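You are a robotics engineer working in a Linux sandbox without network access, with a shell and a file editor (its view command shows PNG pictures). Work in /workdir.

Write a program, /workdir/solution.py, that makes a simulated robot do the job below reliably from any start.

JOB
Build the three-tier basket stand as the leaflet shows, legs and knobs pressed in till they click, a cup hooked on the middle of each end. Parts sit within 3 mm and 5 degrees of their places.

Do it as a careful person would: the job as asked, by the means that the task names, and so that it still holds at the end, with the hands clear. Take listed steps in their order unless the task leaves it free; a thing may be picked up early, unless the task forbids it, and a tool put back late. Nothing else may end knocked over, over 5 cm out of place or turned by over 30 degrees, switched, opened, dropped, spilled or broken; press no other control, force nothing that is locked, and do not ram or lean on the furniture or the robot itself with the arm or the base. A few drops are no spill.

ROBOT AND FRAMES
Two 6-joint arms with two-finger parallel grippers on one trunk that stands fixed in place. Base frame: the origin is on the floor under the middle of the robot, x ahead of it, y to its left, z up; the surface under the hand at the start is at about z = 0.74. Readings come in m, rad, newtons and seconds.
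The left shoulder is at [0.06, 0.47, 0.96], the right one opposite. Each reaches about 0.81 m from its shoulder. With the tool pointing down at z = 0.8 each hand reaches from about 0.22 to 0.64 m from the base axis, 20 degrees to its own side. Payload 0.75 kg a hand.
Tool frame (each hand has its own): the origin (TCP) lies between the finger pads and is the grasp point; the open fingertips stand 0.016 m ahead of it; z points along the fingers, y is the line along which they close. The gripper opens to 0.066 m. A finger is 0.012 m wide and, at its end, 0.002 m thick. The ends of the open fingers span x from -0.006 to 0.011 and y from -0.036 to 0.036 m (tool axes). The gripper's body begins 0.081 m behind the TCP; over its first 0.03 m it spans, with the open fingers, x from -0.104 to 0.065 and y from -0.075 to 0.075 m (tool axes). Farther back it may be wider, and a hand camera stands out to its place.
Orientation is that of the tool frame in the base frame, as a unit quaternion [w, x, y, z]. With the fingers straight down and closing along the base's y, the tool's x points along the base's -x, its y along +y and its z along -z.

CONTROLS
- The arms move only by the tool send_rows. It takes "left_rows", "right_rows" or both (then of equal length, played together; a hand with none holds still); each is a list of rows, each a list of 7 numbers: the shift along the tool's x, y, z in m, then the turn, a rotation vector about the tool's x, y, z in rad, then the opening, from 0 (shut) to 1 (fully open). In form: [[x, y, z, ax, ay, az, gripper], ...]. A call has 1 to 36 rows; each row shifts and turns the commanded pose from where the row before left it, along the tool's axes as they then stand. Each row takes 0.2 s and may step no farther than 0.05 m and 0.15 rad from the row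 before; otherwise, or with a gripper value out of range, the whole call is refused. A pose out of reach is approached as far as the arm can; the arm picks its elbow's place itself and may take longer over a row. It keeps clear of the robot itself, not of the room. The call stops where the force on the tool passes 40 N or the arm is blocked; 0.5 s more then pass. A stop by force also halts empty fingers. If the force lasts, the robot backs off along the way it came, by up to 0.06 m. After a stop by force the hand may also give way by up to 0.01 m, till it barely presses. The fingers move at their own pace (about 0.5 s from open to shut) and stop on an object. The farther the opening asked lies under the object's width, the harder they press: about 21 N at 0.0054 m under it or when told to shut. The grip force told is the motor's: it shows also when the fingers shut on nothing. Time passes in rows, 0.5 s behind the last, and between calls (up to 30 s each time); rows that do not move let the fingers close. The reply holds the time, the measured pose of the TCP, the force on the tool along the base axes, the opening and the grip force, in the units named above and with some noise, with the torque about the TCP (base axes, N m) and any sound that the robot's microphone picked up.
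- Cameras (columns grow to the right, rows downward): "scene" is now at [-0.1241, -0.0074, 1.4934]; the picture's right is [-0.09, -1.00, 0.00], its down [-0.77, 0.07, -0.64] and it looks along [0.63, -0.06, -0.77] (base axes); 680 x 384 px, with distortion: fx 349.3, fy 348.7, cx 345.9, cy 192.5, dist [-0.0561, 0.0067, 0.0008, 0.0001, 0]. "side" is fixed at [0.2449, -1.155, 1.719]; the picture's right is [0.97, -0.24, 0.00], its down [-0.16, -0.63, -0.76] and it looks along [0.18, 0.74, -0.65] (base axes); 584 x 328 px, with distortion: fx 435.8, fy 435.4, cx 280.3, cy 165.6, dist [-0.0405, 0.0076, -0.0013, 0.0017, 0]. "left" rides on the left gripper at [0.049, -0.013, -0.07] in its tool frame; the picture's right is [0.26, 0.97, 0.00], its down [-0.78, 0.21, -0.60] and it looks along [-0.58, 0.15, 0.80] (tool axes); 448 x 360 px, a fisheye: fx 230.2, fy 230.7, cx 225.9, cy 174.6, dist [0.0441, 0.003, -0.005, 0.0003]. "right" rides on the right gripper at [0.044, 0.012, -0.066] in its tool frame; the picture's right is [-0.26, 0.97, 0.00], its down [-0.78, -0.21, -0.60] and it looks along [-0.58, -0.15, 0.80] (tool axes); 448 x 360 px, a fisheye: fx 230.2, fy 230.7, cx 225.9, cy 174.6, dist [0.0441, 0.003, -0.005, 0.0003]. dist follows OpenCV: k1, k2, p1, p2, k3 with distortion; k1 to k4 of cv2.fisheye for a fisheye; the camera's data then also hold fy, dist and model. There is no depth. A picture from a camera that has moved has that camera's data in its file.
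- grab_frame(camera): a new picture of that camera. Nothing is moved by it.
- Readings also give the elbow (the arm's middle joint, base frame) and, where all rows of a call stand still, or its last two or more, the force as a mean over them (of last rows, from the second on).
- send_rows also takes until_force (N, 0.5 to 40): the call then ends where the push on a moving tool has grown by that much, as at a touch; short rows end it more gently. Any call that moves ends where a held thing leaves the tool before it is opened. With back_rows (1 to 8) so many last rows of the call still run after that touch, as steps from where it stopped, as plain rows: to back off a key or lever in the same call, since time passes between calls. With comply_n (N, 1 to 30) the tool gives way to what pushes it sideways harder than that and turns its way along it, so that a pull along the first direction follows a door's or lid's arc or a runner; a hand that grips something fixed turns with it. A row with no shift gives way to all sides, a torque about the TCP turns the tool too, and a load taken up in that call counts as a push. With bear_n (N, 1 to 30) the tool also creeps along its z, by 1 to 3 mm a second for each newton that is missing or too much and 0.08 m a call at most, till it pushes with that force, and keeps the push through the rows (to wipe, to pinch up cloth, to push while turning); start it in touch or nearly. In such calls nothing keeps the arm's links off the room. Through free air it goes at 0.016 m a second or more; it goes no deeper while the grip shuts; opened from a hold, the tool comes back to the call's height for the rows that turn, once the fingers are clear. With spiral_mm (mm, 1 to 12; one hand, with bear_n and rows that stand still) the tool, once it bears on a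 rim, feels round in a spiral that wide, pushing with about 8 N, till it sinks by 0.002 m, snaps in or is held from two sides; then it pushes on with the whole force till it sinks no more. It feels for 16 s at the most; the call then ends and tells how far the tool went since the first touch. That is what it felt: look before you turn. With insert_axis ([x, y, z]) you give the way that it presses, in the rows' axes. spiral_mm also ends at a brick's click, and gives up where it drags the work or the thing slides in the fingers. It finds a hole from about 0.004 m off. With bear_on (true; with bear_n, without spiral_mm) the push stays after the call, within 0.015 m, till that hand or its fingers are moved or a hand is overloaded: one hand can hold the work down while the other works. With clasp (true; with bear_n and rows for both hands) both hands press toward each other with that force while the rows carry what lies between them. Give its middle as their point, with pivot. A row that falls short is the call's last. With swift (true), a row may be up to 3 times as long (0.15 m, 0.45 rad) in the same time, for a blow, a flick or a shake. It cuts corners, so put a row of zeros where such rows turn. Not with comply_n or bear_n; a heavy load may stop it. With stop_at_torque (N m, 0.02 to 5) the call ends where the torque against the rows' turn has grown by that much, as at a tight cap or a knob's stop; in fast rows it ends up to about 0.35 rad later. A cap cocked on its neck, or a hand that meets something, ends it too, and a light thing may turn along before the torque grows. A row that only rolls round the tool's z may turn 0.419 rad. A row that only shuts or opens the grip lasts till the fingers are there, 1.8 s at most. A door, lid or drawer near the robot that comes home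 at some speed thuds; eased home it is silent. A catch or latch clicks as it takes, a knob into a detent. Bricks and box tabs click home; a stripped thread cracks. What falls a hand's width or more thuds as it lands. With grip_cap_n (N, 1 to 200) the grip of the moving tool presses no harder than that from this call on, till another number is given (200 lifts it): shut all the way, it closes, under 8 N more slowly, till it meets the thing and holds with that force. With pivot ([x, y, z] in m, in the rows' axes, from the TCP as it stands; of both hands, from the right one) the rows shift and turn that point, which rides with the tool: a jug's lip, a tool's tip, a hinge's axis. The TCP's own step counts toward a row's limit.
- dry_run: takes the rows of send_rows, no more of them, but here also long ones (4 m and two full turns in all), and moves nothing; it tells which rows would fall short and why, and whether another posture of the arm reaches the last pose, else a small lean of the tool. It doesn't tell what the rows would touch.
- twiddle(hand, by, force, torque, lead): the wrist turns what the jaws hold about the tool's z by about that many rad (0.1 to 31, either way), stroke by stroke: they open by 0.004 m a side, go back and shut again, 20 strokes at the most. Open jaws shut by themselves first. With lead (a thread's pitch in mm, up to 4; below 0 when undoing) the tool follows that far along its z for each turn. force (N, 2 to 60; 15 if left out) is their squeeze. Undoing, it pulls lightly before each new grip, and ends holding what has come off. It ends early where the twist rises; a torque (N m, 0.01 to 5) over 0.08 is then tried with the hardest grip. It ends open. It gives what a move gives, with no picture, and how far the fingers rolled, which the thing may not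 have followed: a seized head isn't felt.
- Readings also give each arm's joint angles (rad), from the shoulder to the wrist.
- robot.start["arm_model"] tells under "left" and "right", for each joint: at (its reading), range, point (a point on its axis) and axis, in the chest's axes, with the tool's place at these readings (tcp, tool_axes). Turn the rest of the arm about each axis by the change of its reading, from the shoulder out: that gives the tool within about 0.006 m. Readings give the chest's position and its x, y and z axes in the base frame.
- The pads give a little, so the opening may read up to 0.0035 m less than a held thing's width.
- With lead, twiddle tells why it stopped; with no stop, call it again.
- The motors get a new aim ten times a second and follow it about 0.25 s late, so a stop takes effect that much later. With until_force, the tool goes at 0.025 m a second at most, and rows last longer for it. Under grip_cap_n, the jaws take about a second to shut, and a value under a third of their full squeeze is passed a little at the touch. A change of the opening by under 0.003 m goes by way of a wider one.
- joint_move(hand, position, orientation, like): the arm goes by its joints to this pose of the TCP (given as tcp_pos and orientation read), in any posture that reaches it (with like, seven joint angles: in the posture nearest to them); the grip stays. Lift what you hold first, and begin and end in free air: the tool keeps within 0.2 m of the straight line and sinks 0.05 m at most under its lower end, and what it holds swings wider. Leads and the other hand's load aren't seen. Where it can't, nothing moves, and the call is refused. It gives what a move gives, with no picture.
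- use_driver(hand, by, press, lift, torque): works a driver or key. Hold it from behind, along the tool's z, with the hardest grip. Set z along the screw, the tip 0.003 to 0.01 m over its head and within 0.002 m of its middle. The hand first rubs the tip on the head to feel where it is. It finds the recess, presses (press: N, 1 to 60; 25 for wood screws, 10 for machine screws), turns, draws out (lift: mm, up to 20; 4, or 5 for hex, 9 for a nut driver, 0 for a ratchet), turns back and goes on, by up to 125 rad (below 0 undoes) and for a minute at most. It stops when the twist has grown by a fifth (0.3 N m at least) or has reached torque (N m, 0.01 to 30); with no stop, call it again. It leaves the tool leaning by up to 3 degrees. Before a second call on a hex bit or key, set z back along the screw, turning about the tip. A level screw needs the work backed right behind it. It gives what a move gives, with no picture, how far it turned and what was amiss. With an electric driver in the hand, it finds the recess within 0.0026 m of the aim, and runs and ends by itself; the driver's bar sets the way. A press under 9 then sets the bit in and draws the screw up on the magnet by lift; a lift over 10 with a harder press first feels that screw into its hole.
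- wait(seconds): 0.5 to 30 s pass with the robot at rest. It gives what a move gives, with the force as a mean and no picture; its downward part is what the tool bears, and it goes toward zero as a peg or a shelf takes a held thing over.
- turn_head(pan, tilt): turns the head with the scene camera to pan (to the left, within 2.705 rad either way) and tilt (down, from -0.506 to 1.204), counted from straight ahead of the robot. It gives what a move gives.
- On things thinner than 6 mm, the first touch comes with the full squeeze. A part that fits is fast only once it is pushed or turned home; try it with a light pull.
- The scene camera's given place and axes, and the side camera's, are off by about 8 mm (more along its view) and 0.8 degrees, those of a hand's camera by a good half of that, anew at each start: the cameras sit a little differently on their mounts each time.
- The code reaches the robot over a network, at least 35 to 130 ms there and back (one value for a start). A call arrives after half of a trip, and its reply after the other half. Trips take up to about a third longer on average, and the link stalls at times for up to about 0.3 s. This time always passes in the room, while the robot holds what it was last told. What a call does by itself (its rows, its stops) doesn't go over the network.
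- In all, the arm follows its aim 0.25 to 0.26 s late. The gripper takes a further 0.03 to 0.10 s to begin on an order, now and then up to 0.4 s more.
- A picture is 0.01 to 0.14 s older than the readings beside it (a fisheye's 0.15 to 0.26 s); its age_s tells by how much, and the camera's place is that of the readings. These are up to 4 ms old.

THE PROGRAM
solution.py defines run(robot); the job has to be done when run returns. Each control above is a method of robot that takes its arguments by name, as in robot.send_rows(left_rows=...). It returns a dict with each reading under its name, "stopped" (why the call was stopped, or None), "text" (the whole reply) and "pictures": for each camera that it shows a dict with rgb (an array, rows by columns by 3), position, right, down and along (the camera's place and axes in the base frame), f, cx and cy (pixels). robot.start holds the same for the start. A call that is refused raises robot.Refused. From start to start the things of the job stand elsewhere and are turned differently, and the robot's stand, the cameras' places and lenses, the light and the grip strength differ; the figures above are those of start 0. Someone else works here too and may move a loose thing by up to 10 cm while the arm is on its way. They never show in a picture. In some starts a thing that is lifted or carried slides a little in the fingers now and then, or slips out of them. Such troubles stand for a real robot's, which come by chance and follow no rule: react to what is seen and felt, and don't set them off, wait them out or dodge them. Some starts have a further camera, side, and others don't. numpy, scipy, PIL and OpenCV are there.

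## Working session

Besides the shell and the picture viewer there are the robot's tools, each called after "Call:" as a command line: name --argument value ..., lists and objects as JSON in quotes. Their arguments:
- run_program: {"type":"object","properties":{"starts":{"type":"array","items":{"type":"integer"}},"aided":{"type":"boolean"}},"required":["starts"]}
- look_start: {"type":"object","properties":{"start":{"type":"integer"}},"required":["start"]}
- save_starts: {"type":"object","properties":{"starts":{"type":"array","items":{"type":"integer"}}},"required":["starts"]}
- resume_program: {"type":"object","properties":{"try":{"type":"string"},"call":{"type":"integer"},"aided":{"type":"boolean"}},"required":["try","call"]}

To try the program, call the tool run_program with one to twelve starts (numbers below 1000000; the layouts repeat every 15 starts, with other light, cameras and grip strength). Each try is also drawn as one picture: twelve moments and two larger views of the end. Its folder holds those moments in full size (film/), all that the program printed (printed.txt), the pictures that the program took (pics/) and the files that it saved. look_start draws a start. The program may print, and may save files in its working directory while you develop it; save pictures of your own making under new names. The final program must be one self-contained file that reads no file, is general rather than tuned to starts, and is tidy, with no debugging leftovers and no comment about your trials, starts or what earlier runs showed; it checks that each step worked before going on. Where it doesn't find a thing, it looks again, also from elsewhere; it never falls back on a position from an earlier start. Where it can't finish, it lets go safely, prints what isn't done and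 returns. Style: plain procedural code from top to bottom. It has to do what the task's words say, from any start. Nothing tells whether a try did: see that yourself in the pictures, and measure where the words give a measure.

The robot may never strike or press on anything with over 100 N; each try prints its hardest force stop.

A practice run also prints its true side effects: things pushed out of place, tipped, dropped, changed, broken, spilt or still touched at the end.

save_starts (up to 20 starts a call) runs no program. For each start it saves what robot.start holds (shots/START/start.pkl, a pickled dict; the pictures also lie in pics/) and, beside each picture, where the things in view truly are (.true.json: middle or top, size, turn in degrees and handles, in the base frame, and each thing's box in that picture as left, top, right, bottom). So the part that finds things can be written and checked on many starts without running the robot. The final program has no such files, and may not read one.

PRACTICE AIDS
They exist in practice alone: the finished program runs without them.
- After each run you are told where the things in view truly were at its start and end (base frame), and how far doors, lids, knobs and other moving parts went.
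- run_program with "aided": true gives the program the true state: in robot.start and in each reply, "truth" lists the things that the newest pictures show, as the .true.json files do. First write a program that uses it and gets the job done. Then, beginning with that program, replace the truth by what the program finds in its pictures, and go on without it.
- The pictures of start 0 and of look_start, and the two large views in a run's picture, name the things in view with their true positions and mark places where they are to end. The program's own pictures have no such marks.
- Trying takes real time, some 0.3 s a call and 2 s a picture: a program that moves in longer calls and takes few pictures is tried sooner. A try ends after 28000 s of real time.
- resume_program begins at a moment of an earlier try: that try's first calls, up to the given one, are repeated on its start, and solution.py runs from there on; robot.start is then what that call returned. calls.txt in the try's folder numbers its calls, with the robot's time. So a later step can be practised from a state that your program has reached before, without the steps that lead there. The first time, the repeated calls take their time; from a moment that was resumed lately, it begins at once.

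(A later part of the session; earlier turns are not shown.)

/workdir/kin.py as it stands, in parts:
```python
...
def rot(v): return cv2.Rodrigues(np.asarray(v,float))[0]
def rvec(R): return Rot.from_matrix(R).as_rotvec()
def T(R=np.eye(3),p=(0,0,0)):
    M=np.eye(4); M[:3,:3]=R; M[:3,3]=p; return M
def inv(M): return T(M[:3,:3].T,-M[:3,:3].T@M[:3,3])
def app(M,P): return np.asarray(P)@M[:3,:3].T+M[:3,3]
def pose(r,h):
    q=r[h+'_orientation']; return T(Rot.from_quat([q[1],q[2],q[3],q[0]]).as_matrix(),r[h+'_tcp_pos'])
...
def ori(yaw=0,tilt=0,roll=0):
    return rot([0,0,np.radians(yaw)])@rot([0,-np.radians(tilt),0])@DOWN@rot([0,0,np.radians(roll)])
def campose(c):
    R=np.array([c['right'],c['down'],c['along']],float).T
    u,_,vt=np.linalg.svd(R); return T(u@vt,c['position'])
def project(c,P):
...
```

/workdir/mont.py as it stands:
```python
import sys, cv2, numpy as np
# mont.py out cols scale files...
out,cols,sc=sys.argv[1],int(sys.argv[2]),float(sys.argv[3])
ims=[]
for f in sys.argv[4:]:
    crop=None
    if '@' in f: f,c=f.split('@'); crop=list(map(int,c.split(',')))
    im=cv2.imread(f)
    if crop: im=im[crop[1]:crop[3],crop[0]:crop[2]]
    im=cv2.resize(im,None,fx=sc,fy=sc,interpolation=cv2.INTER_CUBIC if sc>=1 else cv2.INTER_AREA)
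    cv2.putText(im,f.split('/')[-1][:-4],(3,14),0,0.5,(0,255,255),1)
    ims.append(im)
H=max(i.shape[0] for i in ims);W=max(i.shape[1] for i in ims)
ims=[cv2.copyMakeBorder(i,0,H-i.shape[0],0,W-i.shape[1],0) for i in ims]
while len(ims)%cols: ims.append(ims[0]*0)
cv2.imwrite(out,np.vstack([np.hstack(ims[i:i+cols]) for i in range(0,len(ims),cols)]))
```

Call:
run_program --starts '[0]'

```text
start 0: the program ran to its end; ended at 45 s after 48 calls; force stops 0; side effects: none; picture: runs/003_start0/film.png
truly, at the start (base frame, m): yellow tier basket middle [0.403, 0.241, 0.766], turned -47.0 degrees; green tier basket middle [0.41, -0.365, 0.766], turned -90.0 degrees; hook-on cup middle [0.508, -0.568, 0.762], turned -168.0 degrees; hook-on cup middle [0.662, 0.276, 0.762], turned -15.0 degrees; push-in leg middle [0.565, 0.035, 0.793], turned -90.0 degrees; push-in leg middle [0.565, 0.082, 0.793], turned -90.0 degrees; push-in leg middle [0.565, 0.129, 0.793], turned -90.0 degrees; push-in leg middle [0.565, 0.176, 0.793], turned -90.0 degrees; push-in leg middle [0.565, -0.255, 0.793], turned -90.0 degrees; push-in leg middle [0.565, -0.302, 0.793], turned -90.0 degrees; push-in leg middle [0.565, -0.349, 0.793], turned -90.0 degrees; push-in leg middle [0.565, -0.396, 0.793], turned -90.0 degrees; corner knob middle [0.597, -0.101, 0.764], turned -159.0 degrees; corner knob middle [0.311, -0.243, 0.764], turned -24.0 degrees; corner knob middle [0.448, 0.022, 0.764], turned -152.0 degrees; corner knob middle [0.401, -0.062, 0.764], turned 9.0 degrees
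truly, at the end (base frame, m): yellow tier basket middle [0.403, 0.241, 0.766], turned -47.0 degrees; green tier basket middle [0.41, -0.365, 0.766], turned -90.0 degrees; hook-on cup middle [0.508, -0.568, 0.762], turned -168.0 degrees; hook-on cup middle [0.662, 0.276, 0.762], turned -15.0 degrees; push-in leg middle [0.565, 0.035, 0.793], turned -90.0 degrees; push-in leg middle [0.565, 0.082, 0.793], turned -90.0 degrees; push-in leg middle [0.565, 0.129, 0.793], turned -90.0 degrees; push-in leg middle [0.565, 0.176, 0.793], turned -90.0 degrees; push-in leg middle [0.565, -0.255, 0.793], turned -90.0 degrees; push-in leg middle [0.565, -0.302, 0.793], turned -90.0 degrees; push-in leg middle [0.565, -0.349, 0.793], turned -90.0 degrees; push-in leg middle [0.565, -0.396, 0.793], turned -90.0 degrees; corner knob middle [0.597, -0.101, 0.764], turned -159.0 degrees; corner knob middle [0.311, -0.243, 0.764], turned -24.0 degrees; corner knob middle [0.448, 0.022, 0.764], turned -152.0 degrees; corner knob middle [0.401, -0.062, 0.764], turned 9.0 degrees
0.002, 1.421, 0.717]
cmd [ 0.  0. -1.] moved [0.2 0.1 0.1] at [ 447.8 -126.7  906.3] [-1.26  1.6   0.34] [0.1, 0.5, -0.1] 28.0 [0.724, 0.656, 0.0, 1.101, 0.002, 1.421, 0.717]
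cmd [ 0.  0. -1.] moved [ 0.6  0.5 -0.1] at [ 448.4 -126.2  906.2] [-1.15  1.37  0.34] [1.1, 1.6, 1.0] 28.8 [0.724, 0.656, 0.0, 1.101, 0.002, 1.417, 0.717]
cmd [ 0.  0. -1.] moved [0.4 0.3 0. ] at [ 448.8 -125.9  906.2] [-1.03  1.26  0.34] [1.2, 2.1, 0.1] 29.5 [0.724, 0.654, 0.0, 1.101, 0.002, 1.414, 0.717]
cmd [ 0.  0. -1.] moved [ 0.   0.  -0.2] at [ 448.8 -125.9  906. ] [-1.03  1.26  0.34] [2.7, 2.0, 0.2] 30.2 [0.724, 0.654, 0.0, 1.103, 0.002, 1.414, 0.717]
cmd [20.  0.  0.] moved [17.5  0.8  4.1] at [ 466.3 -125.1  910.1] [-0.8   1.15  0.34] [-4.7, -4.2, -1.5] 31.7 [0.703, 0.709, 0.0, 0.995, 0.002, 1.463, 0.696]
cmd [0 0 0] moved [ 0.6  0.1 -0.5] at [ 466.9 -125.   909.6] [-0.8   1.15  0.34] [-3.8, -3.8, -1.2] 32.9 [0.703, 0.712, 0.0, 0.99, 0.002, 1.466, 0.696]
cmd [-20.   0.   0.] moved [-15.3  -2.7  -9.4] at [ 451.6 -127.7  900.2] [-1.37  1.83  0.46] [4.9, 3.8, 0.1] 34.2 [0.717, 0.672, 0.0, 1.093, 0.002, 1.415, 0.709]
cmd [0 0 0] moved [-0.2 -0.1  0. ] at [ 451.4 -127.8  900.2] [-1.37  1.83  0.46] [4.7, 4.1, -0.1] 35.4 [0.717, 0.672, 0.0, 1.094, 0.002, 1.415, 0.709]
cmd [ 0. 20.  0.] moved [-2.8 18.9 10.5] at [ 448.6 -108.9  910.7] [-0.8   1.03  0.46] [-4.2, -5.0, -0.4] 36.7 [0.749, 0.696, 0.0, 1.014, 0.002, 1.454, 0.738]
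cmd [0 0 0] moved [0.  0.2 0. ] at [ 448.6 -108.7  910.7] [-0.8   1.03  0.46] [-4.2, -3.4, -0.7] 37.9 [0.749, 0.696, 0.0, 1.014, 0.002, 1.456, 0.738]
cmd [  0. -20.   0.] moved [ -0.2 -14.6 -10.3] at [ 448.4 -123.3  900.4] [-1.37  1.72  0.23] [4.0, 4.6, -1.2] 39.2 [0.728, 0.674, 0.0, 1.089, 0.002, 1.419, 0.723]
cmd [0 0 0] moved [-0.1 -0.2  0.3] at [ 448.3 -123.5  900.7] [-1.37  1.72  0.23] [4.7, 4.4, 0.3] 40.4 [0.728, 0.674, 0.0, 1.089, 0.002, 1.419, 0.723]
cmd [ 0.  0. 20.] moved [-3.3 -3.3 15.4] at [ 445.  -126.8  916.1] [-1.95  2.29  0.23] [-0.9, 0.4, -2.4] 41.7 [0.728, 0.653, 0.0, 1.073, 0.002, 1.468, 0.723]
cmd [0 0 0] moved [0.5 0.  1.5] at [ 445.5 -126.8  917.6] [-1.83  2.18  0.23] [0.2, -0.3, -1.6] 42.9 [0.726, 0.653, 0.0, 1.07, 0.002, 1.47, 0.723]
cmd [  0.   0. -20.] moved [ 3.1  2.7 -8.1] at [ 448.6 -124.1  909.5] [-0.8   1.03  0.23] [1.1, 2.2, 0.8] 44.2 [0.726, 0.653, 0.0, 1.096, 0.002, 1.415, 0.721]
cmd [0 0 0] moved [ 0.  -0.1 -0.2] at [ 448.6 -124.2  909.3] [-0.8   1.03  0.23] [1.4, 1.8, 1.2] 45.4 [0.726, 0.653, 0.0, 1.096, 0.003, 1.415, 0.721]
```

```bash
cd /workdir; head -30 runs/003_start0/printed.txt | sed 's/ \+/ /g' | cut -c1-175
```

```text
cmd [ 120. 0. -120.] moved [ 114.7 -0.4 -118. ] at [ 443.5 -127.3 911.3] [-1.03 1.26 0.11] [-3.7, -3.9, -0.9] 2.2 [0.73, 0.632, 0.0, 1.127, 0.002, 1.41, 0.724]
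cmd [0 0 0] moved [0.4 0.3 0.1] at [ 443.9 -127. 911.4] [-1.03 1.26 0.23] [-4.0, -2.9, -0.5] 2.9 [0.73, 0.632, 0.0, 1.126, 0.002, 1.41, 0.724]
cmd [0 0 0] moved [0.1 0. 0. ] at [ 444. -127. 911.4] [-0.92 1.26 0.23] [-2.9, -3.0, 0.2] 3.7 [0.73, 0.632, 0.0, 1.126, 0.002, 1.41, 0.724]
cmd [0 0 0] moved [0.1 0.2 0.1] at [ 444.1 -126.8 911.5] [-0.92 1.15 0.23] [-2.7, -3.3, -0.1] 4.4 [0.73, 0.632, 0.0, 1.126, 0.002, 1.41, 0.724]
cmd [0 0 0] moved [ 0.1 0.1 -0.4] at [ 444.2 -126.7 911.1] [-0.92 1.26 0.23] [-4.0, -3.8, -0.2] 5.2 [0.728, 0.634, 0.0, 1.124, 0.002, 1.41, 0.724]
[0.4446, -0.1266, 0.9112]
cmd [1. 0. 0.] moved [ 1. 0.8 -0.6] at [ 445.6 -125.8 910.6] [-0.8 1.15 0.23] [-4.3, -3.5, -1.0] 8.5 [0.728, 0.639, 0.0, 1.117, 0.002, 1.41, 0.723]
cmd [1. 0. 0.] moved [ 0.9 0.2 -0.2] at [ 446.5 -125.6 910.4] [-0.8 1.15 0.34] [-3.8, -3.1, 0.2] 9.2 [0.728, 0.642, 0.0, 1.11, 0.002, 1.414, 0.721]
cmd [1. 0. 0.] moved [ 2.1 0.9 -0.3] at [ 448.6 -124.7 910.1] [-0.8 1.15 0.34] [-4.1, -4.0, 0.7] 10.0 [0.726, 0.651, 0.0, 1.096, 0.002, 1.417, 0.719]
cmd [1. 0. 0.] moved [ 0.9 -0.8 0.2] at [ 449.5 -125.5 910.3] [-0.8 1.03 0.34] [-5.1, -2.3, -0.9] 10.7 [0.723, 0.651, 0.0, 1.096, 0.002, 1.419, 0.717]
cmd [1. 0. 0.] moved [0.9 0.4 0.3] at [ 450.4 -125.1 910.6] [-0.8 1.03 0.34] [-3.9, -3.5, -0.2] 11.5 [0.723, 0.654, 0.0, 1.089, 0.002, 1.421, 0.716]
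cmd [-1. 0. 0.] moved [ 0. -0.2 -0.7] at [ 450.4 -125.3 909.9] [-0.8 1.15 0.34] [-3.9, -3.2, -0.3] 12.2 [0.723, 0.656, 0.0, 1.087, 0.002, 1.422, 0.716]
cmd [-1. 0. 0.] moved [0.3 0.2 0. ] at [ 450.7 -125.1 909.9] [-0.8 1.03 0.34] [-0.1, 0.6, 0.9] 13.0 [0.723, 0.656, 0.0, 1.087, 0.002, 1.421, 0.716]
cmd [-1. 0. 0.] moved [0.2 0.1 0. ] at [ 450.9 -125. 909.9] [-0.69 1.03 0.34] [0.4, 1.3, 0.1] 13.7 [0.723, 0.656, 0.0, 1.087, 0.002, 1.419, 0.716]
cmd [-1. 0. 0.] moved [-0.5 -0.6 -1.6] at [ 450.4 -125.6 908.3] [-0.8 1.15 0.34] [2.0, 2.9, -0.1] 14.5 [0.723, 0.656, 0.0, 1.093, 0.002, 1.415, 0.716]
cmd [-1. 0. 0.] moved [-0.5 -0.6 -1.9] at [ 449.9 -126.2 906.4] [-1.03 1.15 0.34] [2.9, 3.4, 0.3] 15.2 [0.723, 0.656, 0.0, 1.1, 0.002, 1.414, 0.716]
cmd [0. 1. 0.] moved [-0.1 -0.1 -0.2] at [ 449.8 -126.3 906.2] [-1.03 1.26 0.34] [3.1, 2.0, 0.5] 16.0 [0.723, 0.656, 0.0, 1.1, 0.002, 1.414, 0.716]
cmd [0. 1. 0.] moved [-0.2 -0.1 0. ] at [ 449.6 -126.4 906.2] [-1.03 1.26 0.34] [-0.6, -0.5, -0.4] 16.7 [0.723, 0.656, 0.0, 1.101, 0.002, 1.414, 0.716]
cmd [0. 1. 0.] moved [-0.5 -0.3 0.2] at [ 449.1 -126.7 906.4] [-1.15 1.37 0.34] [-2.2, -1.0, -0.6] 17.5 [0.723, 0.656, 0.0, 1.101, 0.002, 1.415, 0.716]
cmd [0. 1. 0.] moved [0.5 0.7 1.5] at [ 449.6 -126. 907.9] [-1.03 1.26 0.34] [-2.8, -3.9, -0.4] 18.2 [0.723, 0.656, 0.0, 1.094, 0.002, 1.419, 0.716]
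cmd [0. 1. 0.] moved [-0.1 1.3 1.4] at [ 449.5 -124.7 909.3] [-0.92 1.15 0.34] [-3.1, -3.3, 0.6] 19.0 [0.724, 0.656, 0.0, 1.091, 0.002, 1.421, 0.717]
cmd [ 0. -1. 0.] moved [0.1 0.2 0.4] at [ 449.6 -124.5 909.7] [-0.8 1.15 0.34] [-2.1, -2.5, 0.5] 19.7 [0.724, 0.656, 0.0, 1.089, 0.002, 1.421, 0.717]
cmd [ 0. -1. 0.] moved [0. 0.1 0. ] at [ 449.6 -124.4 909.7] [-0.8 1.15 0.34] [-1.2, -0.4, -0.5] 20.5 [0.724, 0.656, 0.0, 1.089, 0.002, 1.421, 0.717]
cmd [ 0. -1. 0.] moved [0.2 0.1 0. ] at [ 449.8 -124.3 909.7] [-0.8 1.15 0.34] [1.0, 1.8, 0.8] 21.2 [0.724, 0.656, 0.0, 1.089, 0.002, 1.421, 0.717]
cmd [ 0. -1. 0.] moved [ 0. 0.1 -1.3] at [ 449.8 -124.2 908.4] [-0.8 1.03 0.46] [2.2, 2.9, 0.8] 22.0 [0.724, 0.656, 0.0, 1.091, 0.002, 1.415, 0.717]
cmd [ 0. -1. 0.] moved [-1.3 -1.1 -2.9] at [ 448.5 -125.3 905.5] [-1.03 1.26 0.34] [3.2, 2.3, 0.2] 22.8 [0.724, 0.656, 0.0, 1.101, 0.002, 1.412, 0.717]
cmd [0. 0. 1.] moved [ 0. -0.1 0. ] at [ 448.5 -125.4 905.5] [-1.03 1.26 0.34] [1.7, 1.7, -0.1] 23.5 [0.724, 0.656, 0.0, 1.103, 0.002, 1.412, 0.717]
cmd [0. 0. 1.] moved [-0.1 -0.1 0. ] at [ 448.4 -125.5 905.5] [-1.03 1.26 0.34] [3.0, 2.8, -0.2] 24.2 [0.724, 0.656, 0.0, 1.103, 0.002, 1.412, 0.717]
cmd [0. 0. 1.] moved [-0.5 -0.7 0.2] at [ 447.9 -126.2 905.7] [-1.15 1.49 0.34] [0.0, 1.3, 0.3] 25.0 [0.724, 0.656, 0.0, 1.103, 0.002, 1.417, 0.717]
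cmd [0. 0. 1.] moved [-0.4 -0.6 0.1] at [ 447.5 -126.8 905.8] [-1.26 1.72 0.34] [-0.3, 0.0, -1.2] 25.8 [0.724, 0.656, 0.0, 1.103, 0.002, 1.421, 0.717]
```

```bash
cd /workdir; cat >> kin.py <<'E'
SIDE={'left':-1,'right':1}
SH={'left':np.array([0.06,0.47,0.96]),'right':np.array([0.06,-0.47,0.96])}
L1,A1,L2,L3=np.hypot(0.3,0.06),np.arctan2(0.06,0.3),0.3,0.2
LO=np.array([-3.054,-1.815,0.035,-3.054,-1.832,-3.054]); HI=np.array([3.054,1.221,3.106,3.054,2.199,3.054])
def Rz(a): c,s=np.cos(a),np.sin(a); return np.array([[c,-s,0],[s,c,0],[0,0,1]])
def Ry(a): c,s=np.cos(a),np.sin(a); return np.array([[c,0,s],[0,1,0],[-s,0,c]])
def Rx(a): c,s=np.cos(a),np.sin(a); return np.array([[1,0,0],[0,c,-s],[0,s,c]])
def chain(h,q):
    s=SIDE[h]; B=Rz(s*q[0]); e=SH[h]+B@Ry(q[1]+A1)[:,2]*L1
    F=B@Ry(q[1]+q[2]); w=e+F[:,2]*L2; G=F@Rz(s*q[3]); R=G@Ry(q[4])@Rz(s*q[5])
    return T(R,w+R[:,2]*L3),np.array([SH[h],SH[h],e,w,w,w]),np.array([[0,0,s],B[:,1],B[:,1],s*F[:,2],G[:,1],s*R[:,2]])
def fk(h,q): return chain(h,q)[0]
def jac(h,q):
    M,P,A=chain(h,q); return np.vstack([np.cross(A,M[:3,3]-P).T,A.T])
def ik(h,M):
    s=SIDE[h]; d=M[:3,3]-M[:3,2]*L3-SH[h]; D=np.linalg.norm(d)
    if D>L1+L2-1e-4: return None
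    az=np.arctan2(d[1],d[0]); el=np.arctan2(np.hypot(d[0],d[1]),d[2])
    a=np.arccos((L1*L1+D*D-L2*L2)/(2*L1*D)); b=np.arccos((L2*L2+D*D-L1*L1)/(2*L2*D))
    W=(Rz(az)@Ry(el+b)).T@M[:3,:3]
    r=np.arctan2(W[1,2],W[0,2]); p=np.arccos(np.clip(W[2,2],-1,1))
    if abs(r)>np.pi/2+0.6: r-=np.sign(r)*np.pi; p=-p
    Z=(Rz(r)@Ry(p)).T@W
    return np.array([s*az,el-a-A1,a+b+A1,s*r,p,s*np.arctan2(Z[1,0],Z[0,0])])
def joints(r,h): return np.array(r[h+'_joint angles'])[[0,1,3,4,5,6]]
E
cat > dev.py <<'E'
from kin import *
import pickle
class Dev:
    def __init__(s,robot):
        s.robot=robot; s.r=robot.start; s.cmd={h:pose(s.r,h) for h in SH}; s.g={h:1. for h in SH}; s.log=[]; s.n=0
    def rows(s,h,M,step=0.025,astep=0.1,g=None,hold=0):
        C=s.cmd[h]; rv=rvec(C[:3,:3].T@M[:3,:3]); d=M[:3,3]-C[:3,3]
        n=int(max(1,np.ceil(np.linalg.norm(d)/step),np.ceil(np.linalg.norm(rv)/astep)))
        if g is not None: s.g[h]=g
        rows=[];Rc=C[:3,:3]
        for i in range(n):
            rows.append([*(Rc.T@d/n),*(rv/n),s.g[h]]); Rc=Rc@rot(rv/n)
        s.cmd[h]=M.copy()
        return rows+[[0,0,0,0,0,0,s.g[h]]]*hold
    def go(s,h,M,step=0.025,astep=0.1,g=None,hold=0,**k):
        rows=s.rows(h,M,step,astep,g,hold)
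        while rows:
            s.r=s.robot.send_rows(**{h+'_rows':rows[:36]},**k); rows=rows[36:]
            if s.r['stopped']: print('STOPPED',s.r['stopped']); break
        s.log.append(('go',h,M.copy(),{k:v for k,v in s.r.items() if k!='pictures'}))
        return s.r
    def pic(s,cam,tag=''):
        f=s.robot.grab_frame(camera=cam); p=f['pictures'][cam]
        s.log.append(('pic',cam,tag,p,{k:v for k,v in s.r.items() if k!='pictures'},f.get('truth'),{h:s.cmd[h].copy() for h in SH}))
        return p
    def save(s): pickle.dump(s.log,open('log.pkl','wb'))
E
python3 - <<'E'
import pickle
from kin import *
for n in range(3):
    s=pickle.load(open(f'/workdir/shots/{n}/start.pkl','rb'))
    for h in SH:
        q=np.array(s['arm_model'][h]['at'])[[0,1,3,4,5,6]]
        M=fk(h,q); print(np.round((M[:3,3]-s['arm_model'][h]['tcp']-np.array([0,0,.96]))*1000,2),np.round(ik(h,pose(s,h))-joints(s,h),4), np.round((inv(pose(s,h))@campose(s['pictures'][h]))[:3,3],4),np.round(rvec((inv(pose(s,h))@campose(s['pictures'][h]))[:3,:3]),3),s['pictures'][h]['f'],s['pictures'][h]['cx'],s['pictures'][h]['dist'])
E
cat > solution.py <<'E'
import sys
sys.path.insert(0,'/workdir')
from dev import *
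def run(robot):
    d=Dev(robot); rng=np.random.default_rng(5)
    tr={t['name']:np.array(t['centre']) for t in robot.start['truth']}
    for h,name in (('right','green tier basket'),('left','yellow tier basket')):
        s=SIDE[h]
        if h=='right': d.go('left',T(ori(),[0.35,0.40,1.05]))
        else: d.go('right',T(ori(),[0.35,-0.45,1.05]))
        C=inv(pose(robot.start,h))@campose(robot.start['pictures'][h])
        n=0
        while n<26:
            tgt=tr[name]
            R=ori(s*rng.uniform(-40,90),rng.uniform(-25,35),rng.uniform(-1,1)*(100 if n%2 else 20))
            v=(R@C[:3,:3])@np.array([0,-0.38,0.92]); dist=rng.uniform(0.19,0.30)
            p=tgt-v*dist-R@C[:3,3]
            M=T(R,p); q=ik(h,M)
            if q is None or np.any(q<LO+.2) or np.any(q>HI-.2) or q[2]<0.6 or q[4]<0.4 or p[2]<0.88 or p[0]<0.2 or p[0]>0.55 or abs(q[5])>2: continue
            d.go(h,M,hold=2); d.pic(h,name); n+=1
    d.save()
E
```

```text
[ 0.21 -0.32 -0.33] [ 0.0002 -0.0028  0.0015 -0.0014  0.0006  0.0012] [ 0.0492 -0.0133 -0.0703] [-0.543 -0.419  1.265] 230.2 225.9 [ 0.0441  0.003  -0.005   0.0003]
[ 0.26  0.33 -0.35] [-0.0003 -0.0007 -0.0005 -0.0009  0.002   0.0007] [ 0.0442  0.0112 -0.0663] [-0.448 -0.582  1.759] 230.2 225.9 [ 0.0441  0.003  -0.005   0.0003]
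[ 0.12 -0.39 -0.36] [-0.0002 -0.0011  0.0002 -0.0013  0.0008 -0.0003] [ 0.0479 -0.0123 -0.0715] [-0.543 -0.418  1.263] 230.2 225.9 [ 0.0441  0.003  -0.005   0.0003]
[ 0.11  0.33 -0.35] [ 0.0009 -0.0013  0.0008 -0.0006  0.0007  0.    ] [ 0.0481  0.0138 -0.0716] [-0.45  -0.582  1.761] 230.2 225.9 [ 0.0441  0.003  -0.005   0.0003]
[ 0.27 -0.36 -0.29] [ 0.0013 -0.0026  0.0013 -0.0007  0.0007  0.0012] [ 0.048  -0.0128 -0.0711] [-0.544 -0.418  1.263] 230.2 225.9 [ 0.0441  0.003  -0.005   0.0003]
[ 0.15  0.37 -0.34] [ 0.001  -0.0006 -0.0002 -0.0024  0.0002  0.001 ] [ 0.0482  0.0121 -0.0713] [-0.449 -0.582  1.761] 230.2 225.9 [ 0.0441  0.003  -0.005   0.0003]
```

Call:
run_program --starts '[0,1]' --aided true

```text
start 0: the program ran to its end; ended at 165 s after 106 calls; force stops 0; side effects: none; picture: runs/004_start0/film.png
truly, at the start (base frame, m): yellow tier basket middle [0.403, 0.241, 0.766], turned -47.0 degrees; green tier basket middle [0.41, -0.365, 0.766], turned -90.0 degrees; hook-on cup middle [0.508, -0.568, 0.762], turned -168.0 degrees; hook-on cup middle [0.662, 0.276, 0.762], turned -15.0 degrees; push-in leg middle [0.565, 0.035, 0.793], turned -90.0 degrees; push-in leg middle [0.565, 0.082, 0.793], turned -90.0 degrees; push-in leg middle [0.565, 0.129, 0.793], turned -90.0 degrees; push-in leg middle [0.565, 0.176, 0.793], turned -90.0 degrees; push-in leg middle [0.565, -0.255, 0.793], turned -90.0 degrees; push-in leg middle [0.565, -0.302, 0.793], turned -90.0 degrees; push-in leg middle [0.565, -0.349, 0.793], turned -90.0 degrees; push-in leg middle [0.565, -0.396, 0.793], turned -90.0 degrees; corner knob middle [0.597, -0.101, 0.764], turned -159.0 degrees; corner knob middle [0.311, -0.243, 0.764], turned -24.0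 degrees; corner knob middle [0.448, 0.022, 0.764], turned -152.0 degrees; corner knob middle [0.401, -0.062, 0.764], turned 9.0 degrees
truly, at the end (base frame, m): yellow tier basket middle [0.403, 0.241, 0.766], turned -47.0 degrees; green tier basket middle [0.41, -0.365, 0.766], turned -90.0 degrees; hook-on cup middle [0.508, -0.568, 0.762], turned -168.0 degrees; hook-on cup middle [0.662, 0.276, 0.762], turned -15.0 degrees; push-in leg middle [0.565, 0.035, 0.793], turned -90.0 degrees; push-in leg middle [0.565, 0.082, 0.793], turned -90.0 degrees; push-in leg middle [0.565, 0.129, 0.793], turned -90.0 degrees; push-in leg middle [0.565, 0.176, 0.793], turned -90.0 degrees; push-in leg middle [0.565, -0.255, 0.793], turned -90.0 degrees; push-in leg middle [0.565, -0.302, 0.793], turned -90.0 degrees; push-in leg middle [0.565, -0.349, 0.793], turned -90.0 degrees; push-in leg middle [0.565, -0.396, 0.793], turned -90.0 degrees; corner knob middle [0.597, -0.101, 0.764], turned -159.0 degrees; corner knob middle [0.311, -0.243, 0.764], turned -24.0 degrees; corner knob middle [0.448, 0.022, 0.764], turned -152.0 degrees; corner knob middle [0.401, -0.062, 0.764], turned 9.0 degrees

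start 1: the program ran to its end; ended at 180 s after 106 calls; force stops 0; side effects: none; picture: runs/004_start1/film.png
truly, at the start (base frame, m): yellow tier basket middle [0.41, 0.145, 0.766], turned -90.0 degrees; green tier basket middle [0.392, -0.332, 0.766], turned 12.0 degrees; hook-on cup middle [0.557, -0.58, 0.762], turned -173.0 degrees; hook-on cup middle [0.548, 0.298, 0.767], turned -43.0 degrees; push-in leg middle [0.565, 0.035, 0.793], turned -90.0 degrees; push-in leg middle [0.565, 0.082, 0.793], turned -90.0 degrees; push-in leg middle [0.565, 0.129, 0.793], turned -90.0 degrees; push-in leg middle [0.565, 0.176, 0.793], turned -90.0 degrees; push-in leg middle [0.565, -0.255, 0.793], turned -90.0 degrees; push-in leg middle [0.565, -0.302, 0.793], turned -90.0 degrees; push-in leg middle [0.565, -0.349, 0.793], turned -90.0 degrees; push-in leg middle [0.565, -0.396, 0.793], turned -90.0 degrees; corner knob middle [0.35, -0.105, 0.764], turned 98.0 degrees; corner knob middle [0.303, 0.129, 0.755], turned 156.0 degrees; corner knob middle [0.294, -0.065, 0.755], turned 50.0 degrees; corner knob middle [0.378, -0.142, 0.764], turned 16.0 degrees
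truly, at the end (base frame, m): yellow tier basket middle [0.41, 0.145, 0.766], turned -90.0 degrees; green tier basket middle [0.392, -0.332, 0.766], turned 12.0 degrees; hook-on cup middle [0.557, -0.58, 0.762], turned -173.0 degrees; hook-on cup middle [0.548, 0.298, 0.767], turned -43.0 degrees; push-in leg middle [0.565, 0.035, 0.793], turned -90.0 degrees; push-in leg middle [0.565, 0.082, 0.793], turned -90.0 degrees; push-in leg middle [0.565, 0.129, 0.793], turned -90.0 degrees; push-in leg middle [0.565, 0.176, 0.793], turned -90.0 degrees; push-in leg middle [0.565, -0.255, 0.793], turned -90.0 degrees; push-in leg middle [0.565, -0.302, 0.793], turned -90.0 degrees; push-in leg middle [0.565, -0.349, 0.793], turned -90.0 degrees; push-in leg middle [0.565, -0.396, 0.793], turned -90.0 degrees; corner knob middle [0.35, -0.105, 0.764], turned 98.0 degrees; corner knob middle [0.303, 0.129, 0.755], turned 156.0 degrees; corner knob middle [0.294, -0.065, 0.755], turned 50.0 degrees; corner knob middle [0.378, -0.142, 0.764], turned 16.0 degrees
```

```bash
cd /workdir; ls runs; R=$(ls -d runs/*start0 | tail -1); python3 mont.py tmp/a.png 4 0.8 $(ls $R/pics/*right.png | sed -n 2,13p)
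```

```text
002_start0
003_start0
004_start0
004_start1
```

View /workdir/tmp/a.png

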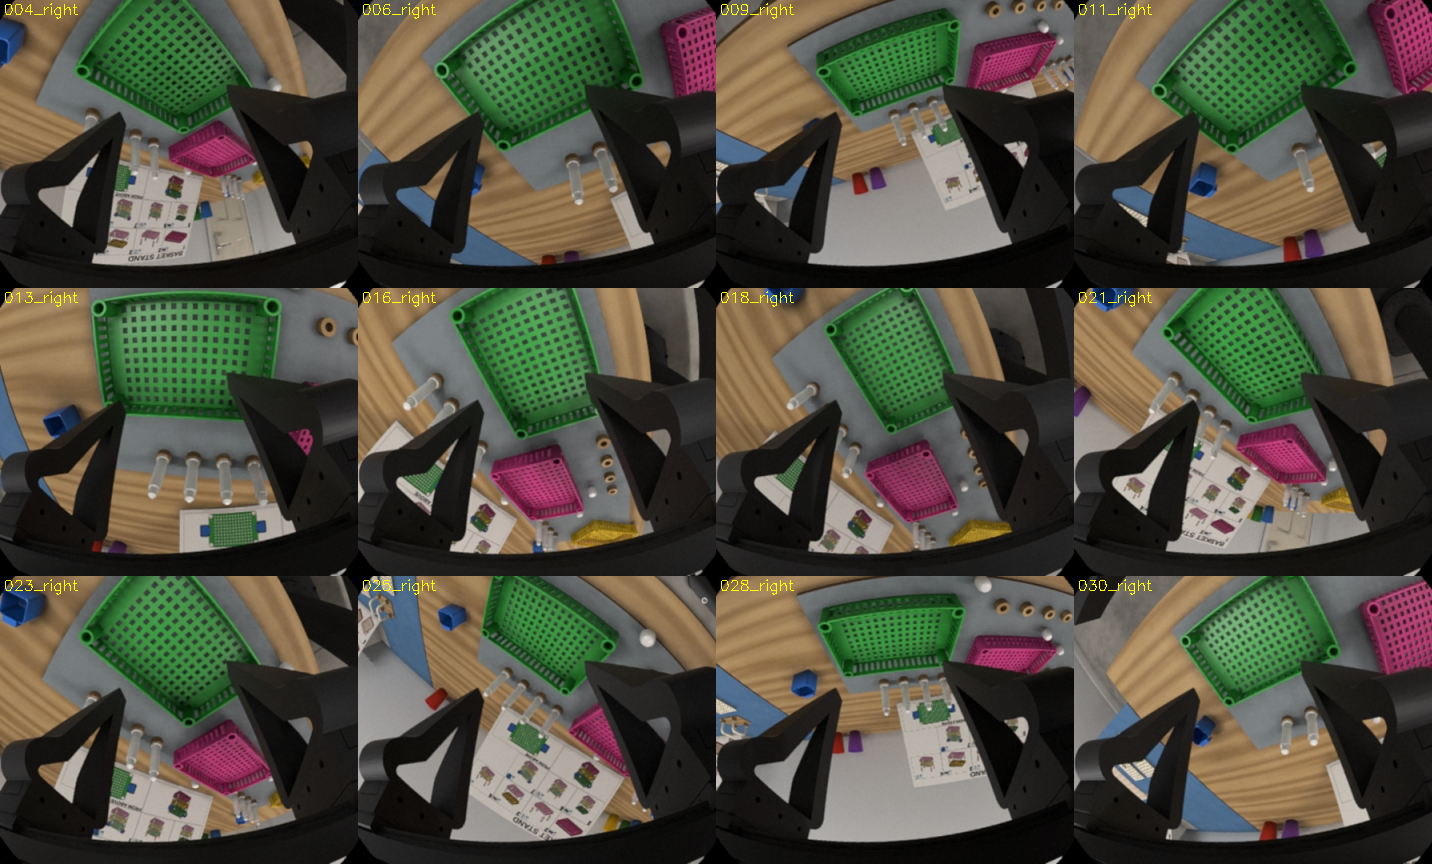

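```bash
cd /workdir; ls -la --time-style=full-iso runs/004_start*/solution.py runs/004_start*/log.pkl runs/004_start*/film.png
```

```text
-rw-r--r-- 1 agent agent  1369829 1970-01-01 00:00:00.000000000 +0000 runs/004_start0/film.png
-rw-r--r-- 1 agent agent 25581757 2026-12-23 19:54:58.925909066 +0000 runs/004_start0/log.pkl
-rw-r--r-- 1 agent agent      998 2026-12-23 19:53:17.075460545 +0000 runs/004_start0/solution.py
-rw-r--r-- 1 agent agent  1395882 1970-01-01 00:00:00.000000000 +0000 runs/004_start1/film.png
-rw-r--r-- 1 agent agent 25581440 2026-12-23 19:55:02.781909229 +0000 runs/004_start1/log.pkl
-rw-r--r-- 1 agent agent      998 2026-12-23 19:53:17.230875367 +0000 runs/004_start1/solution.py
```

```bash
cd /workdir; cat > t1.py <<'E'
import pickle
from kin import *
log=pickle.load(open('runs/004_start0/log.pkl','rb'))
pics=[l for l in log if l[0]=='pic']
def rect(c,M,z,sc=4000,w=0.125,h=0.095):
    X,Y=np.meshgrid(np.arange(-w,w,1/sc),np.arange(-h,h,1/sc))
    uv=project(c,app(M,np.stack([X,Y,X*0+z],-1))).astype(np.float32)
    return cv2.remap(c['rgb'],uv[...,0],uv[...,1],cv2.INTER_CUBIC)
if __name__=='__main__':
    B=T(Rz(np.radians(-90)),[0.41,-0.365,0.749])
    c=pics[5][3]
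    M=inv(campose(c))@B
    im=rect(c,M,0.002)
    cv2.imwrite('tmp/a.png',im[...,::-1])
E
python3 t1.py
```

```text
(no output)
```

View /workdir/tmp/a.png

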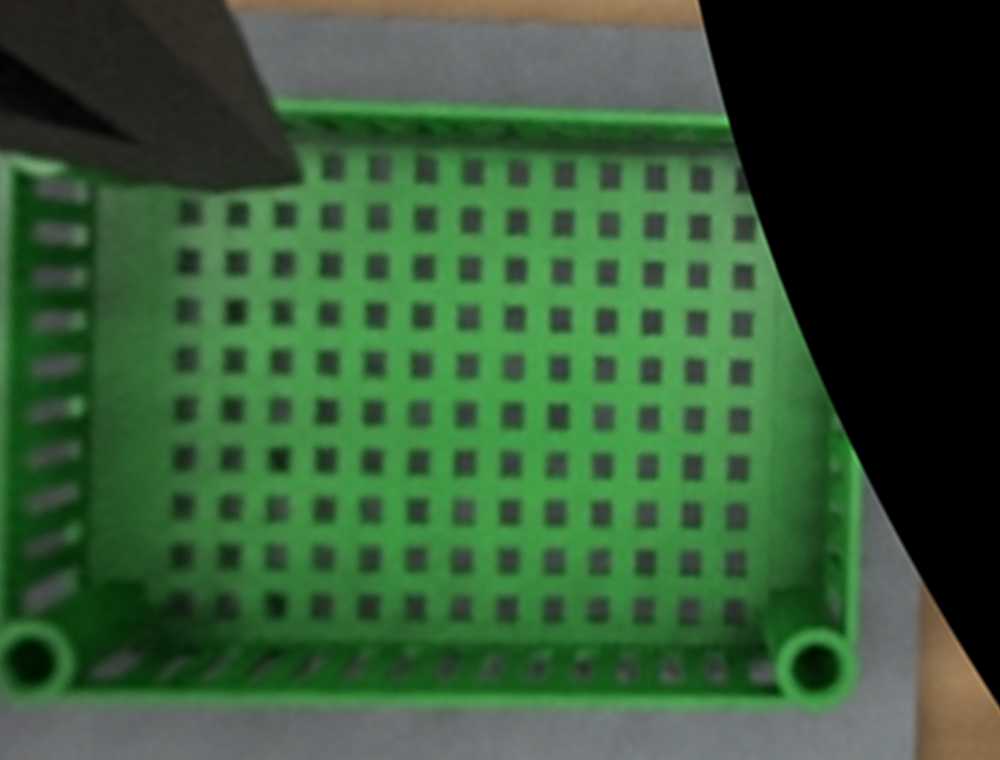

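```bash
cd /workdir; cat > t2.py <<'E'
import pickle,sys
from kin import *
from scipy.optimize import least_squares
FEAT={'green':np.array([-.5,1,-.5]),'yellow':np.array([.5,.5,-1]),'pink':np.array([1,-1,0.])}
G=dict(px=0.0117,py=0.0122,zf=0.001,rx=0.091,ry=0.061)
IJ=np.array([(i-6,j-4.5) for i in range(13) for j in range(10)])
def holes(G): return np.c_[IJ[:,0]*G['px'],IJ[:,1]*G['py'],np.full(130,G['zf'])]
def rings(G): return np.array([[a*G['rx'],b*G['ry'],0.035] for a in(-1,1) for b in(-1,1)])
def sample(c,F,M,xs,ys,z):
    X,Y=np.meshgrid(xs,ys)
    uv=project(c,app(M,np.stack([X,Y,X*0+z],-1))).astype(np.float32)
    return cv2.remap(F,uv[...,0],uv[...,1],cv2.INTER_LINEAR)
S=0.0005
def peak(A):
    j,i=np.unravel_index(A.argmax(),A.shape)
    if min(i,j)==0 or j==A.shape[0]-1 or i==A.shape[1]-1: return None
    f=lambda a,b,c:0.5*(a-c)/(a-2*b+c-1e-9)
    return i+f(*A[j,i-1:i+2]),j+f(*A[j-1:j+2,i]),A[j,i]
g=np.arange(-12,13)*S; X,Y=np.meshgrid(g,g)
TH=cv2.GaussianBlur(((abs(X)>0.003)|(abs(Y)>0.003)).astype(np.float32),(0,0),1.5)
def match_holes(c,F,M,G,r=7):
    out=[]
    for k,p in enumerate(holes(G)):
        gg=np.arange(-12-r,13+r)*S
        A=cv2.matchTemplate(sample(c,F,M,p[0]+gg,p[1]+gg,p[2]),TH,cv2.TM_CCOEFF_NORMED); pk=peak(A)
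        if pk and pk[2]>0.75: out.append((k,project(c,app(M,p+[(pk[0]-r)*S,(pk[1]-r)*S,0]))))
    return out
g=np.arange(-17,18)*S; X,Y=np.meshgrid(g,g); RR=np.hypot(X,Y)
TR=cv2.GaussianBlur((RR>0.006).astype(np.float32),(0,0),1.5); MR=(RR<0.008).astype(np.float32)
def match_rings(c,F,M,G,r=8):
    out=[]
    for k,p in enumerate(rings(G)):
        gg=np.arange(-17-r,18+r)*S
        A=np.nan_to_num(cv2.matchTemplate(sample(c,F,M,p[0]+gg,p[1]+gg,p[2]),TR,cv2.TM_CCOEFF_NORMED,mask=MR),posinf=0,neginf=0); pk=peak(A)
        if pk and pk[2]>0.8: out.append((k,project(c,app(M,p+[(pk[0]-r)*S,(pk[1]-r)*S,0]))))
    return out
def pnp(c,M,P,uv):
    f=lambda x:(project(c,app(M@T(rot(x[:3]),x[3:]),P))-uv).ravel()
    s=least_squares(f,np.zeros(6),loss='soft_l1',f_scale=0.3,x_scale=[1,1,1,.1,.1,.1])
    return M@T(rot(s.x[:3]),s.x[3:]),np.sqrt(np.median(s.fun**2))
def coarse(c,F,M,G):
    # outline template on the floor plane
    s=0.001; xs=np.arange(-.14,.14,s); ys=np.arange(-.11,.11,s)
    X,Y=np.meshgrid(np.arange(-.108,.1081,s),np.arange(-.078,.0781,s))
    Tm=((abs(X)<.1)&(abs(Y)<.07)).astype(np.float32)
    A=sample(c,F,M,xs,ys,0.035); A=np.clip(A/np.percentile(A,90)*2.5-.5,0,1)
    best=None
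    R=cv2.matchTemplate(A,Tm-0.3,cv2.TM_CCORR); j,i=np.unravel_index(R.argmax(),R.shape)
    return M@T(p=[xs[i]+.108,ys[j]+.078,0])
def solve(c,col,M,G):
    F=(c['rgb'].astype(np.float32)@FEAT[col].astype(np.float32)); res=[]
    for ox in(-.018,-.009,0,.009,.018):
      for oy in(-.018,-.009,0,.009,.018):
        Mi=M@T(p=[ox,oy,0]); m=match_holes(c,F,Mi,G,8)
        if len(m)<12: continue
        for it in range(3):
            Mi,e=pnp(c,Mi,holes(G)[[k for k,_ in m]],np.array([u for _,u in m])); m=match_holes(c,F,Mi,G,4)
            if len(m)<12: break
        else:
            mr=match_rings(c,F,Mi,G); res.append((len(m)+10*len(mr),Mi,m,mr,e))
    return max(res,key=lambda t:t[0]) if res else None
if __name__=='__main__':
    obs=[]
    for run in sys.argv[2:]:
        for l in pickle.load(open(f'runs/{run}/log.pkl','rb')):
            if l[0]!='pic': continue
            t=[t for t in l[5] if t['name']==l[2]][0]; c=l[3]
            B=T(Rz(np.radians(t['yaw'])),[*t['centre'][:2],0.749])
            r=solve(c,l[2].split()[0],inv(campose(c))@B,G)
            if r: obs.append((run,l[1],{k:v for k,v in c.items() if k!='rgb'},B,r,l[4],l[6]))
            print(r and (len(r[2]),len(r[3]),round(float(r[4]),2)),end=' ',flush=True)
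    pickle.dump(obs,open(sys.argv[1],'wb'))
E
(time python3 t2.py tmp/obs0.pkl 004_start0) > tmp/o0 2>&1 & python3 t2.py tmp/obs1.pkl 004_start1; wait; cat tmp/o0
```

```text
None (25, 0, 0.78) (42, 0, 0.32) (43, 0, 0.33) (51, 0, 0.41) (46, 0, 0.22) (91, 0, 0.1) (30, 0, 0.3) (29, 0, 0.53) (41, 0, 0.21) (42, 0, 0.3) (117, 0, 0.17) (36, 0, 0.41) (117, 0, 0.1) (116, 0, 0.1) (75, 0, 0.19) (14, 1, 0.68) (13, 0, 0.37) (104, 0, 0.1) (105, 0, 0.07) (99, 0, 0.23) (107, 0, 0.14) (98, 0, 0.23) (91, 0, 0.18) (41, 0, 0.31) (108, 0, 0.16) (108, 0, 0.09) (117, 0, 0.1) (117, 0, 0.07) (108, 0, 0.07) (116, 0, 0.08) (130, 0, 0.21) (127, 0, 0.14) (125, 0, 0.14) (126, 0, 0.14) (129, 0, 0.21) (102, 0, 0.06) (119, 0, 0.22) (127, 0, 0.25) (120, 0, 0.2) (126, 0, 0.12) (121, 0, 0.18) (129, 0, 0.21) (117, 0, 0.09) (117, 0, 0.08) (121, 0, 0.17) (122, 0, 0.18) (122, 0, 0.19) (105, 1, 0.1) (124, 0, 0.15) (122, 0, 0.16) (128, 0, 0.09) (127, 0, 0.14) (122, 0, 0.17) (116, 0, 0.07) (120, 0, 0.13) (121, 0, 0.18) (124, 0, 0.17) (123, 0, 0.19) (111, 0, 0.09) (120, 0, 0.16) (116, 0, 0.07) (116, 0, 0.08) (119, 0, 0.13) (124, 0, 0.15) (124, 0, 0.14) (122, 0, 0.21) (117, 0, 0.08) (121, 0, 0.16) (126, 0, 0.13) (120, 0, 0.14) (120, 0, 0.15) (120, 0, 0.27) (121, 0, 0.12) (116, 0, 0.24) (121, 0, 0.21) (122, 0, 0.13) (124, 0, 0.14) (117, 0, 0.09) (94, 1, 0.13) (113, 0, 0.19) (121, 0, 0.08) (113, 0, 0.1) (112, 0, 0.08) (96, 0, 0.16) (117, 0, 0.11) (116, 0, 0.11) (119, 0, 0.16) (111, 0, 0.22) (110, 0, 0.09) (110, 0, 0.19) (117, 0, 0.22) (106, 0, 0.14) (117, 0, 0.13) (107, 0, 0.11) (114, 0, 0.16) (115, 0, 0.17) (116, 0, 0.08) (119, 0, 0.12) (108, 0, 0.17) (118, 0, 0.2) (117, 0, 0.18) (102, 0, 0.2) (100, 0, 0.25) 
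real	3m26.144s
user	3m23.494s
sys	0m0.140s
```

```bash
cd /workdir; cat > t3.py <<'E'
import pickle
from t2 import *
from t1 import rect
obs=pickle.load(open('tmp/obs0.pkl','rb'))
pics=[l for l in pickle.load(open('runs/004_start0/log.pkl','rb')) if l[0]=='pic']
ims=[]
for i in (5,10):
    c=pics[i][3]; M=obs[i][4][1]
    im=rect(c,M,0.035,sc=3000)
    for p in rings(G): cv2.circle(im,(int((p[0]+.125)*3000),int((p[1]+.095)*3000)),18,(255,0,0),1)
    cv2.rectangle(im,(int(.025*3000),int(.025*3000)),(int(.225*3000),int(.165*3000)),(255,255,0),1)
    ims.append(im)
    E=inv(campose(c))@obs[i][3]; print(np.round((inv(E)@M)[:3,3]*1000,1),np.round(np.degrees(rvec((inv(E)@M)[:3,:3])),2))
cv2.imwrite('tmp/a.png',np.hstack(ims)[...,::-1])
E
python3 t3.py
```

```text
[-9.4  2.8 -2.6] [1.15 1.32 1.29]
[ 0.3 -1.6 -3.5] [-0.07  0.25  1.01]
```

View /workdir/tmp/a.png

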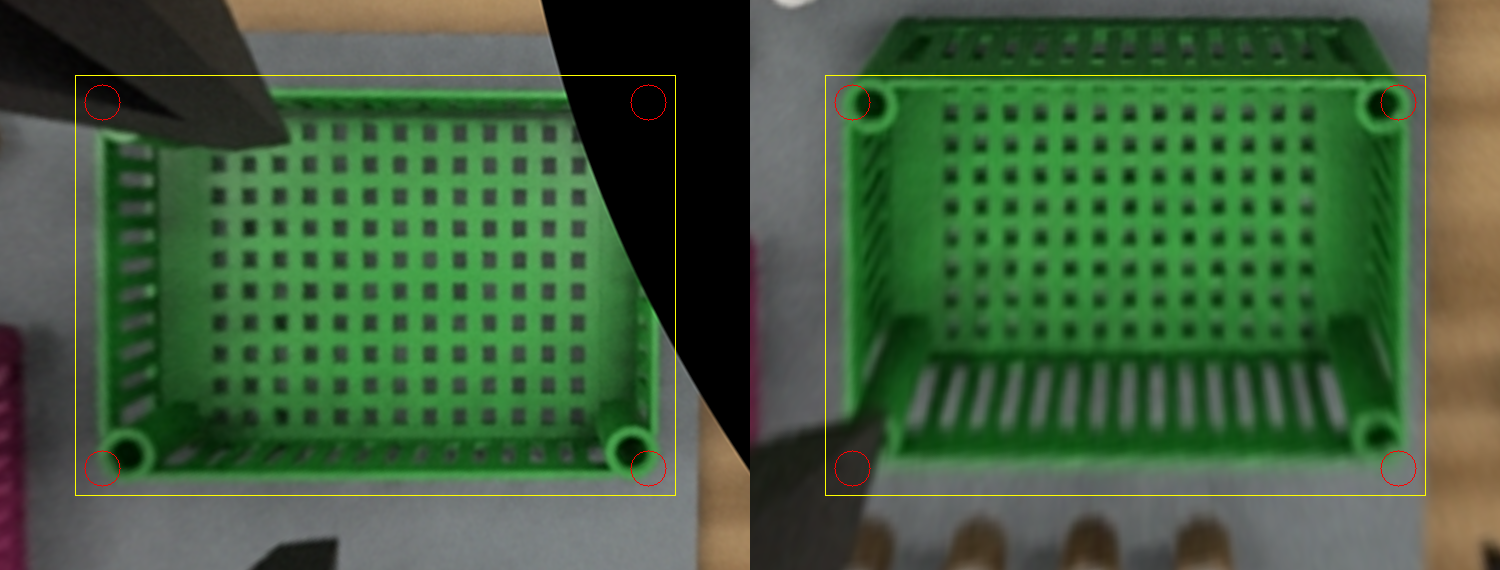

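```bash
cd /workdir; cat > t4.py <<'E'
import pickle
import t2
from t2 import *
from scipy.sparse import lil_matrix
obs=pickle.load(open('tmp/obs0.pkl','rb'))
pics=[l for l in pickle.load(open('runs/004_start0/log.pkl','rb')) if l[0]=='pic']
G=dict(G,rx=0.088,ry=0.058,zr=0.027)
rings=lambda G: np.array([[a*G['rx'],b*G['ry'],G['zr']] for a in(-1,1) for b in(-1,1)])
t2.rings=rings
Ms=[o[4][1] for o in obs]
for it in range(2):
    D=[]
    for l,M in zip(pics,Ms):
        c=l[3]; F=c['rgb'].astype(np.float32)@FEAT[l[2].split()[0]].astype(np.float32)
        D.append((c,match_holes(c,F,M,G,4),match_rings(c,F,M,G,10)))
    print([len(d[2]) for d in D])
    keys=['py','rx','ry','zr']
    def f(x):
        g=dict(G,**dict(zip(keys,x))); H,R=holes(g),rings(g); out=[]
        for i,(c,m,mr) in enumerate(D):
            y=x[4+6*i:10+6*i]; M=Ms[i]@T(rot(y[:3]),y[3:])
            P=np.array([H[k] for k,_ in m]+[R[k] for k,_ in mr]); U=np.array([u for _,u in m+mr])
            out.append((project(c,app(M,P))-U).ravel())
        return np.concatenate(out)
    n=[2*(len(d[1])+len(d[2])) for d in D]; Sp=lil_matrix((sum(n),4+6*len(D))); Sp[:,:4]=1; a=0
    for i,k in enumerate(n): Sp[a:a+k,4+6*i:10+6*i]=1; a+=k
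    s=least_squares(f,np.r_[[G[k] for k in keys],np.zeros(6*len(D))],jac_sparsity=Sp,loss='soft_l1',f_scale=0.3,x_scale='jac',max_nfev=40)
    G=dict(G,**dict(zip(keys,s.x))); Ms=[M@T(rot(s.x[4+6*i:7+6*i]),s.x[7+6*i:10+6*i]) for i,M in enumerate(Ms)]
    print(G,np.sqrt(np.mean(s.fun**2)))
# scale from kinematics
A=np.array([campose(l[3])[:3,3] for l in pics[:26]]); Bp=np.array([inv(M)[:3,3] for M in Ms[:26]])
print('scale',np.sqrt(((A-A.mean(0))**2).sum()/((Bp-Bp.mean(0))**2).sum()))
pickle.dump((G,Ms),open('tmp/ba.pkl','wb'))
from t1 import rect
ims=[]
for z in (G['zr'],G['zf']):
    st=np.array([rect(l[3],M,z,sc=3000) for l,M in zip(pics[:26],Ms[:26])]); ims.append(np.median(st,0).astype(np.uint8))
cv2.imwrite('tmp/a.png',np.hstack(ims)[...,::-1])
E
python3 t4.py
```

```text
[1, 3, 2, 3, 2, 2, 2, 1, 2, 1, 2, 3, 2, 2, 2, 0, 2, 1, 0, 3, 2, 3, 2, 3, 1, 2, 3, 0, 0, 3, 0, 0, 0, 0, 0, 2, 0, 0, 3, 2, 0, 2, 2, 3, 0, 0, 2, 0, 2, 2, 0, 0]
{'px': 0.0117, 'py': np.float64(0.01242023421316699), 'zf': 0.001, 'rx': np.float64(0.08688254149689752), 'ry': np.float64(0.05803529058786032), 'zr': np.float64(0.030372784123702548)} 0.14244936096296026
[1, 3, 2, 3, 2, 2, 2, 1, 2, 1, 2, 3, 2, 2, 2, 0, 2, 1, 0, 3, 2, 3, 2, 3, 1, 2, 3, 0, 0, 3, 0, 0, 0, 0, 0, 2, 0, 0, 3, 2, 0, 2, 2, 3, 0, 0, 2, 0, 2, 2, 0, 0]
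{'px': 0.0117, 'py': np.float64(0.012421152427864636), 'zf': 0.001, 'rx': np.float64(0.08688392629559287), 'ry': np.float64(0.058035116931178375), 'zr': np.float64(0.030368001081509156)} 0.14155954204185797
scale 0.969705068804708
```

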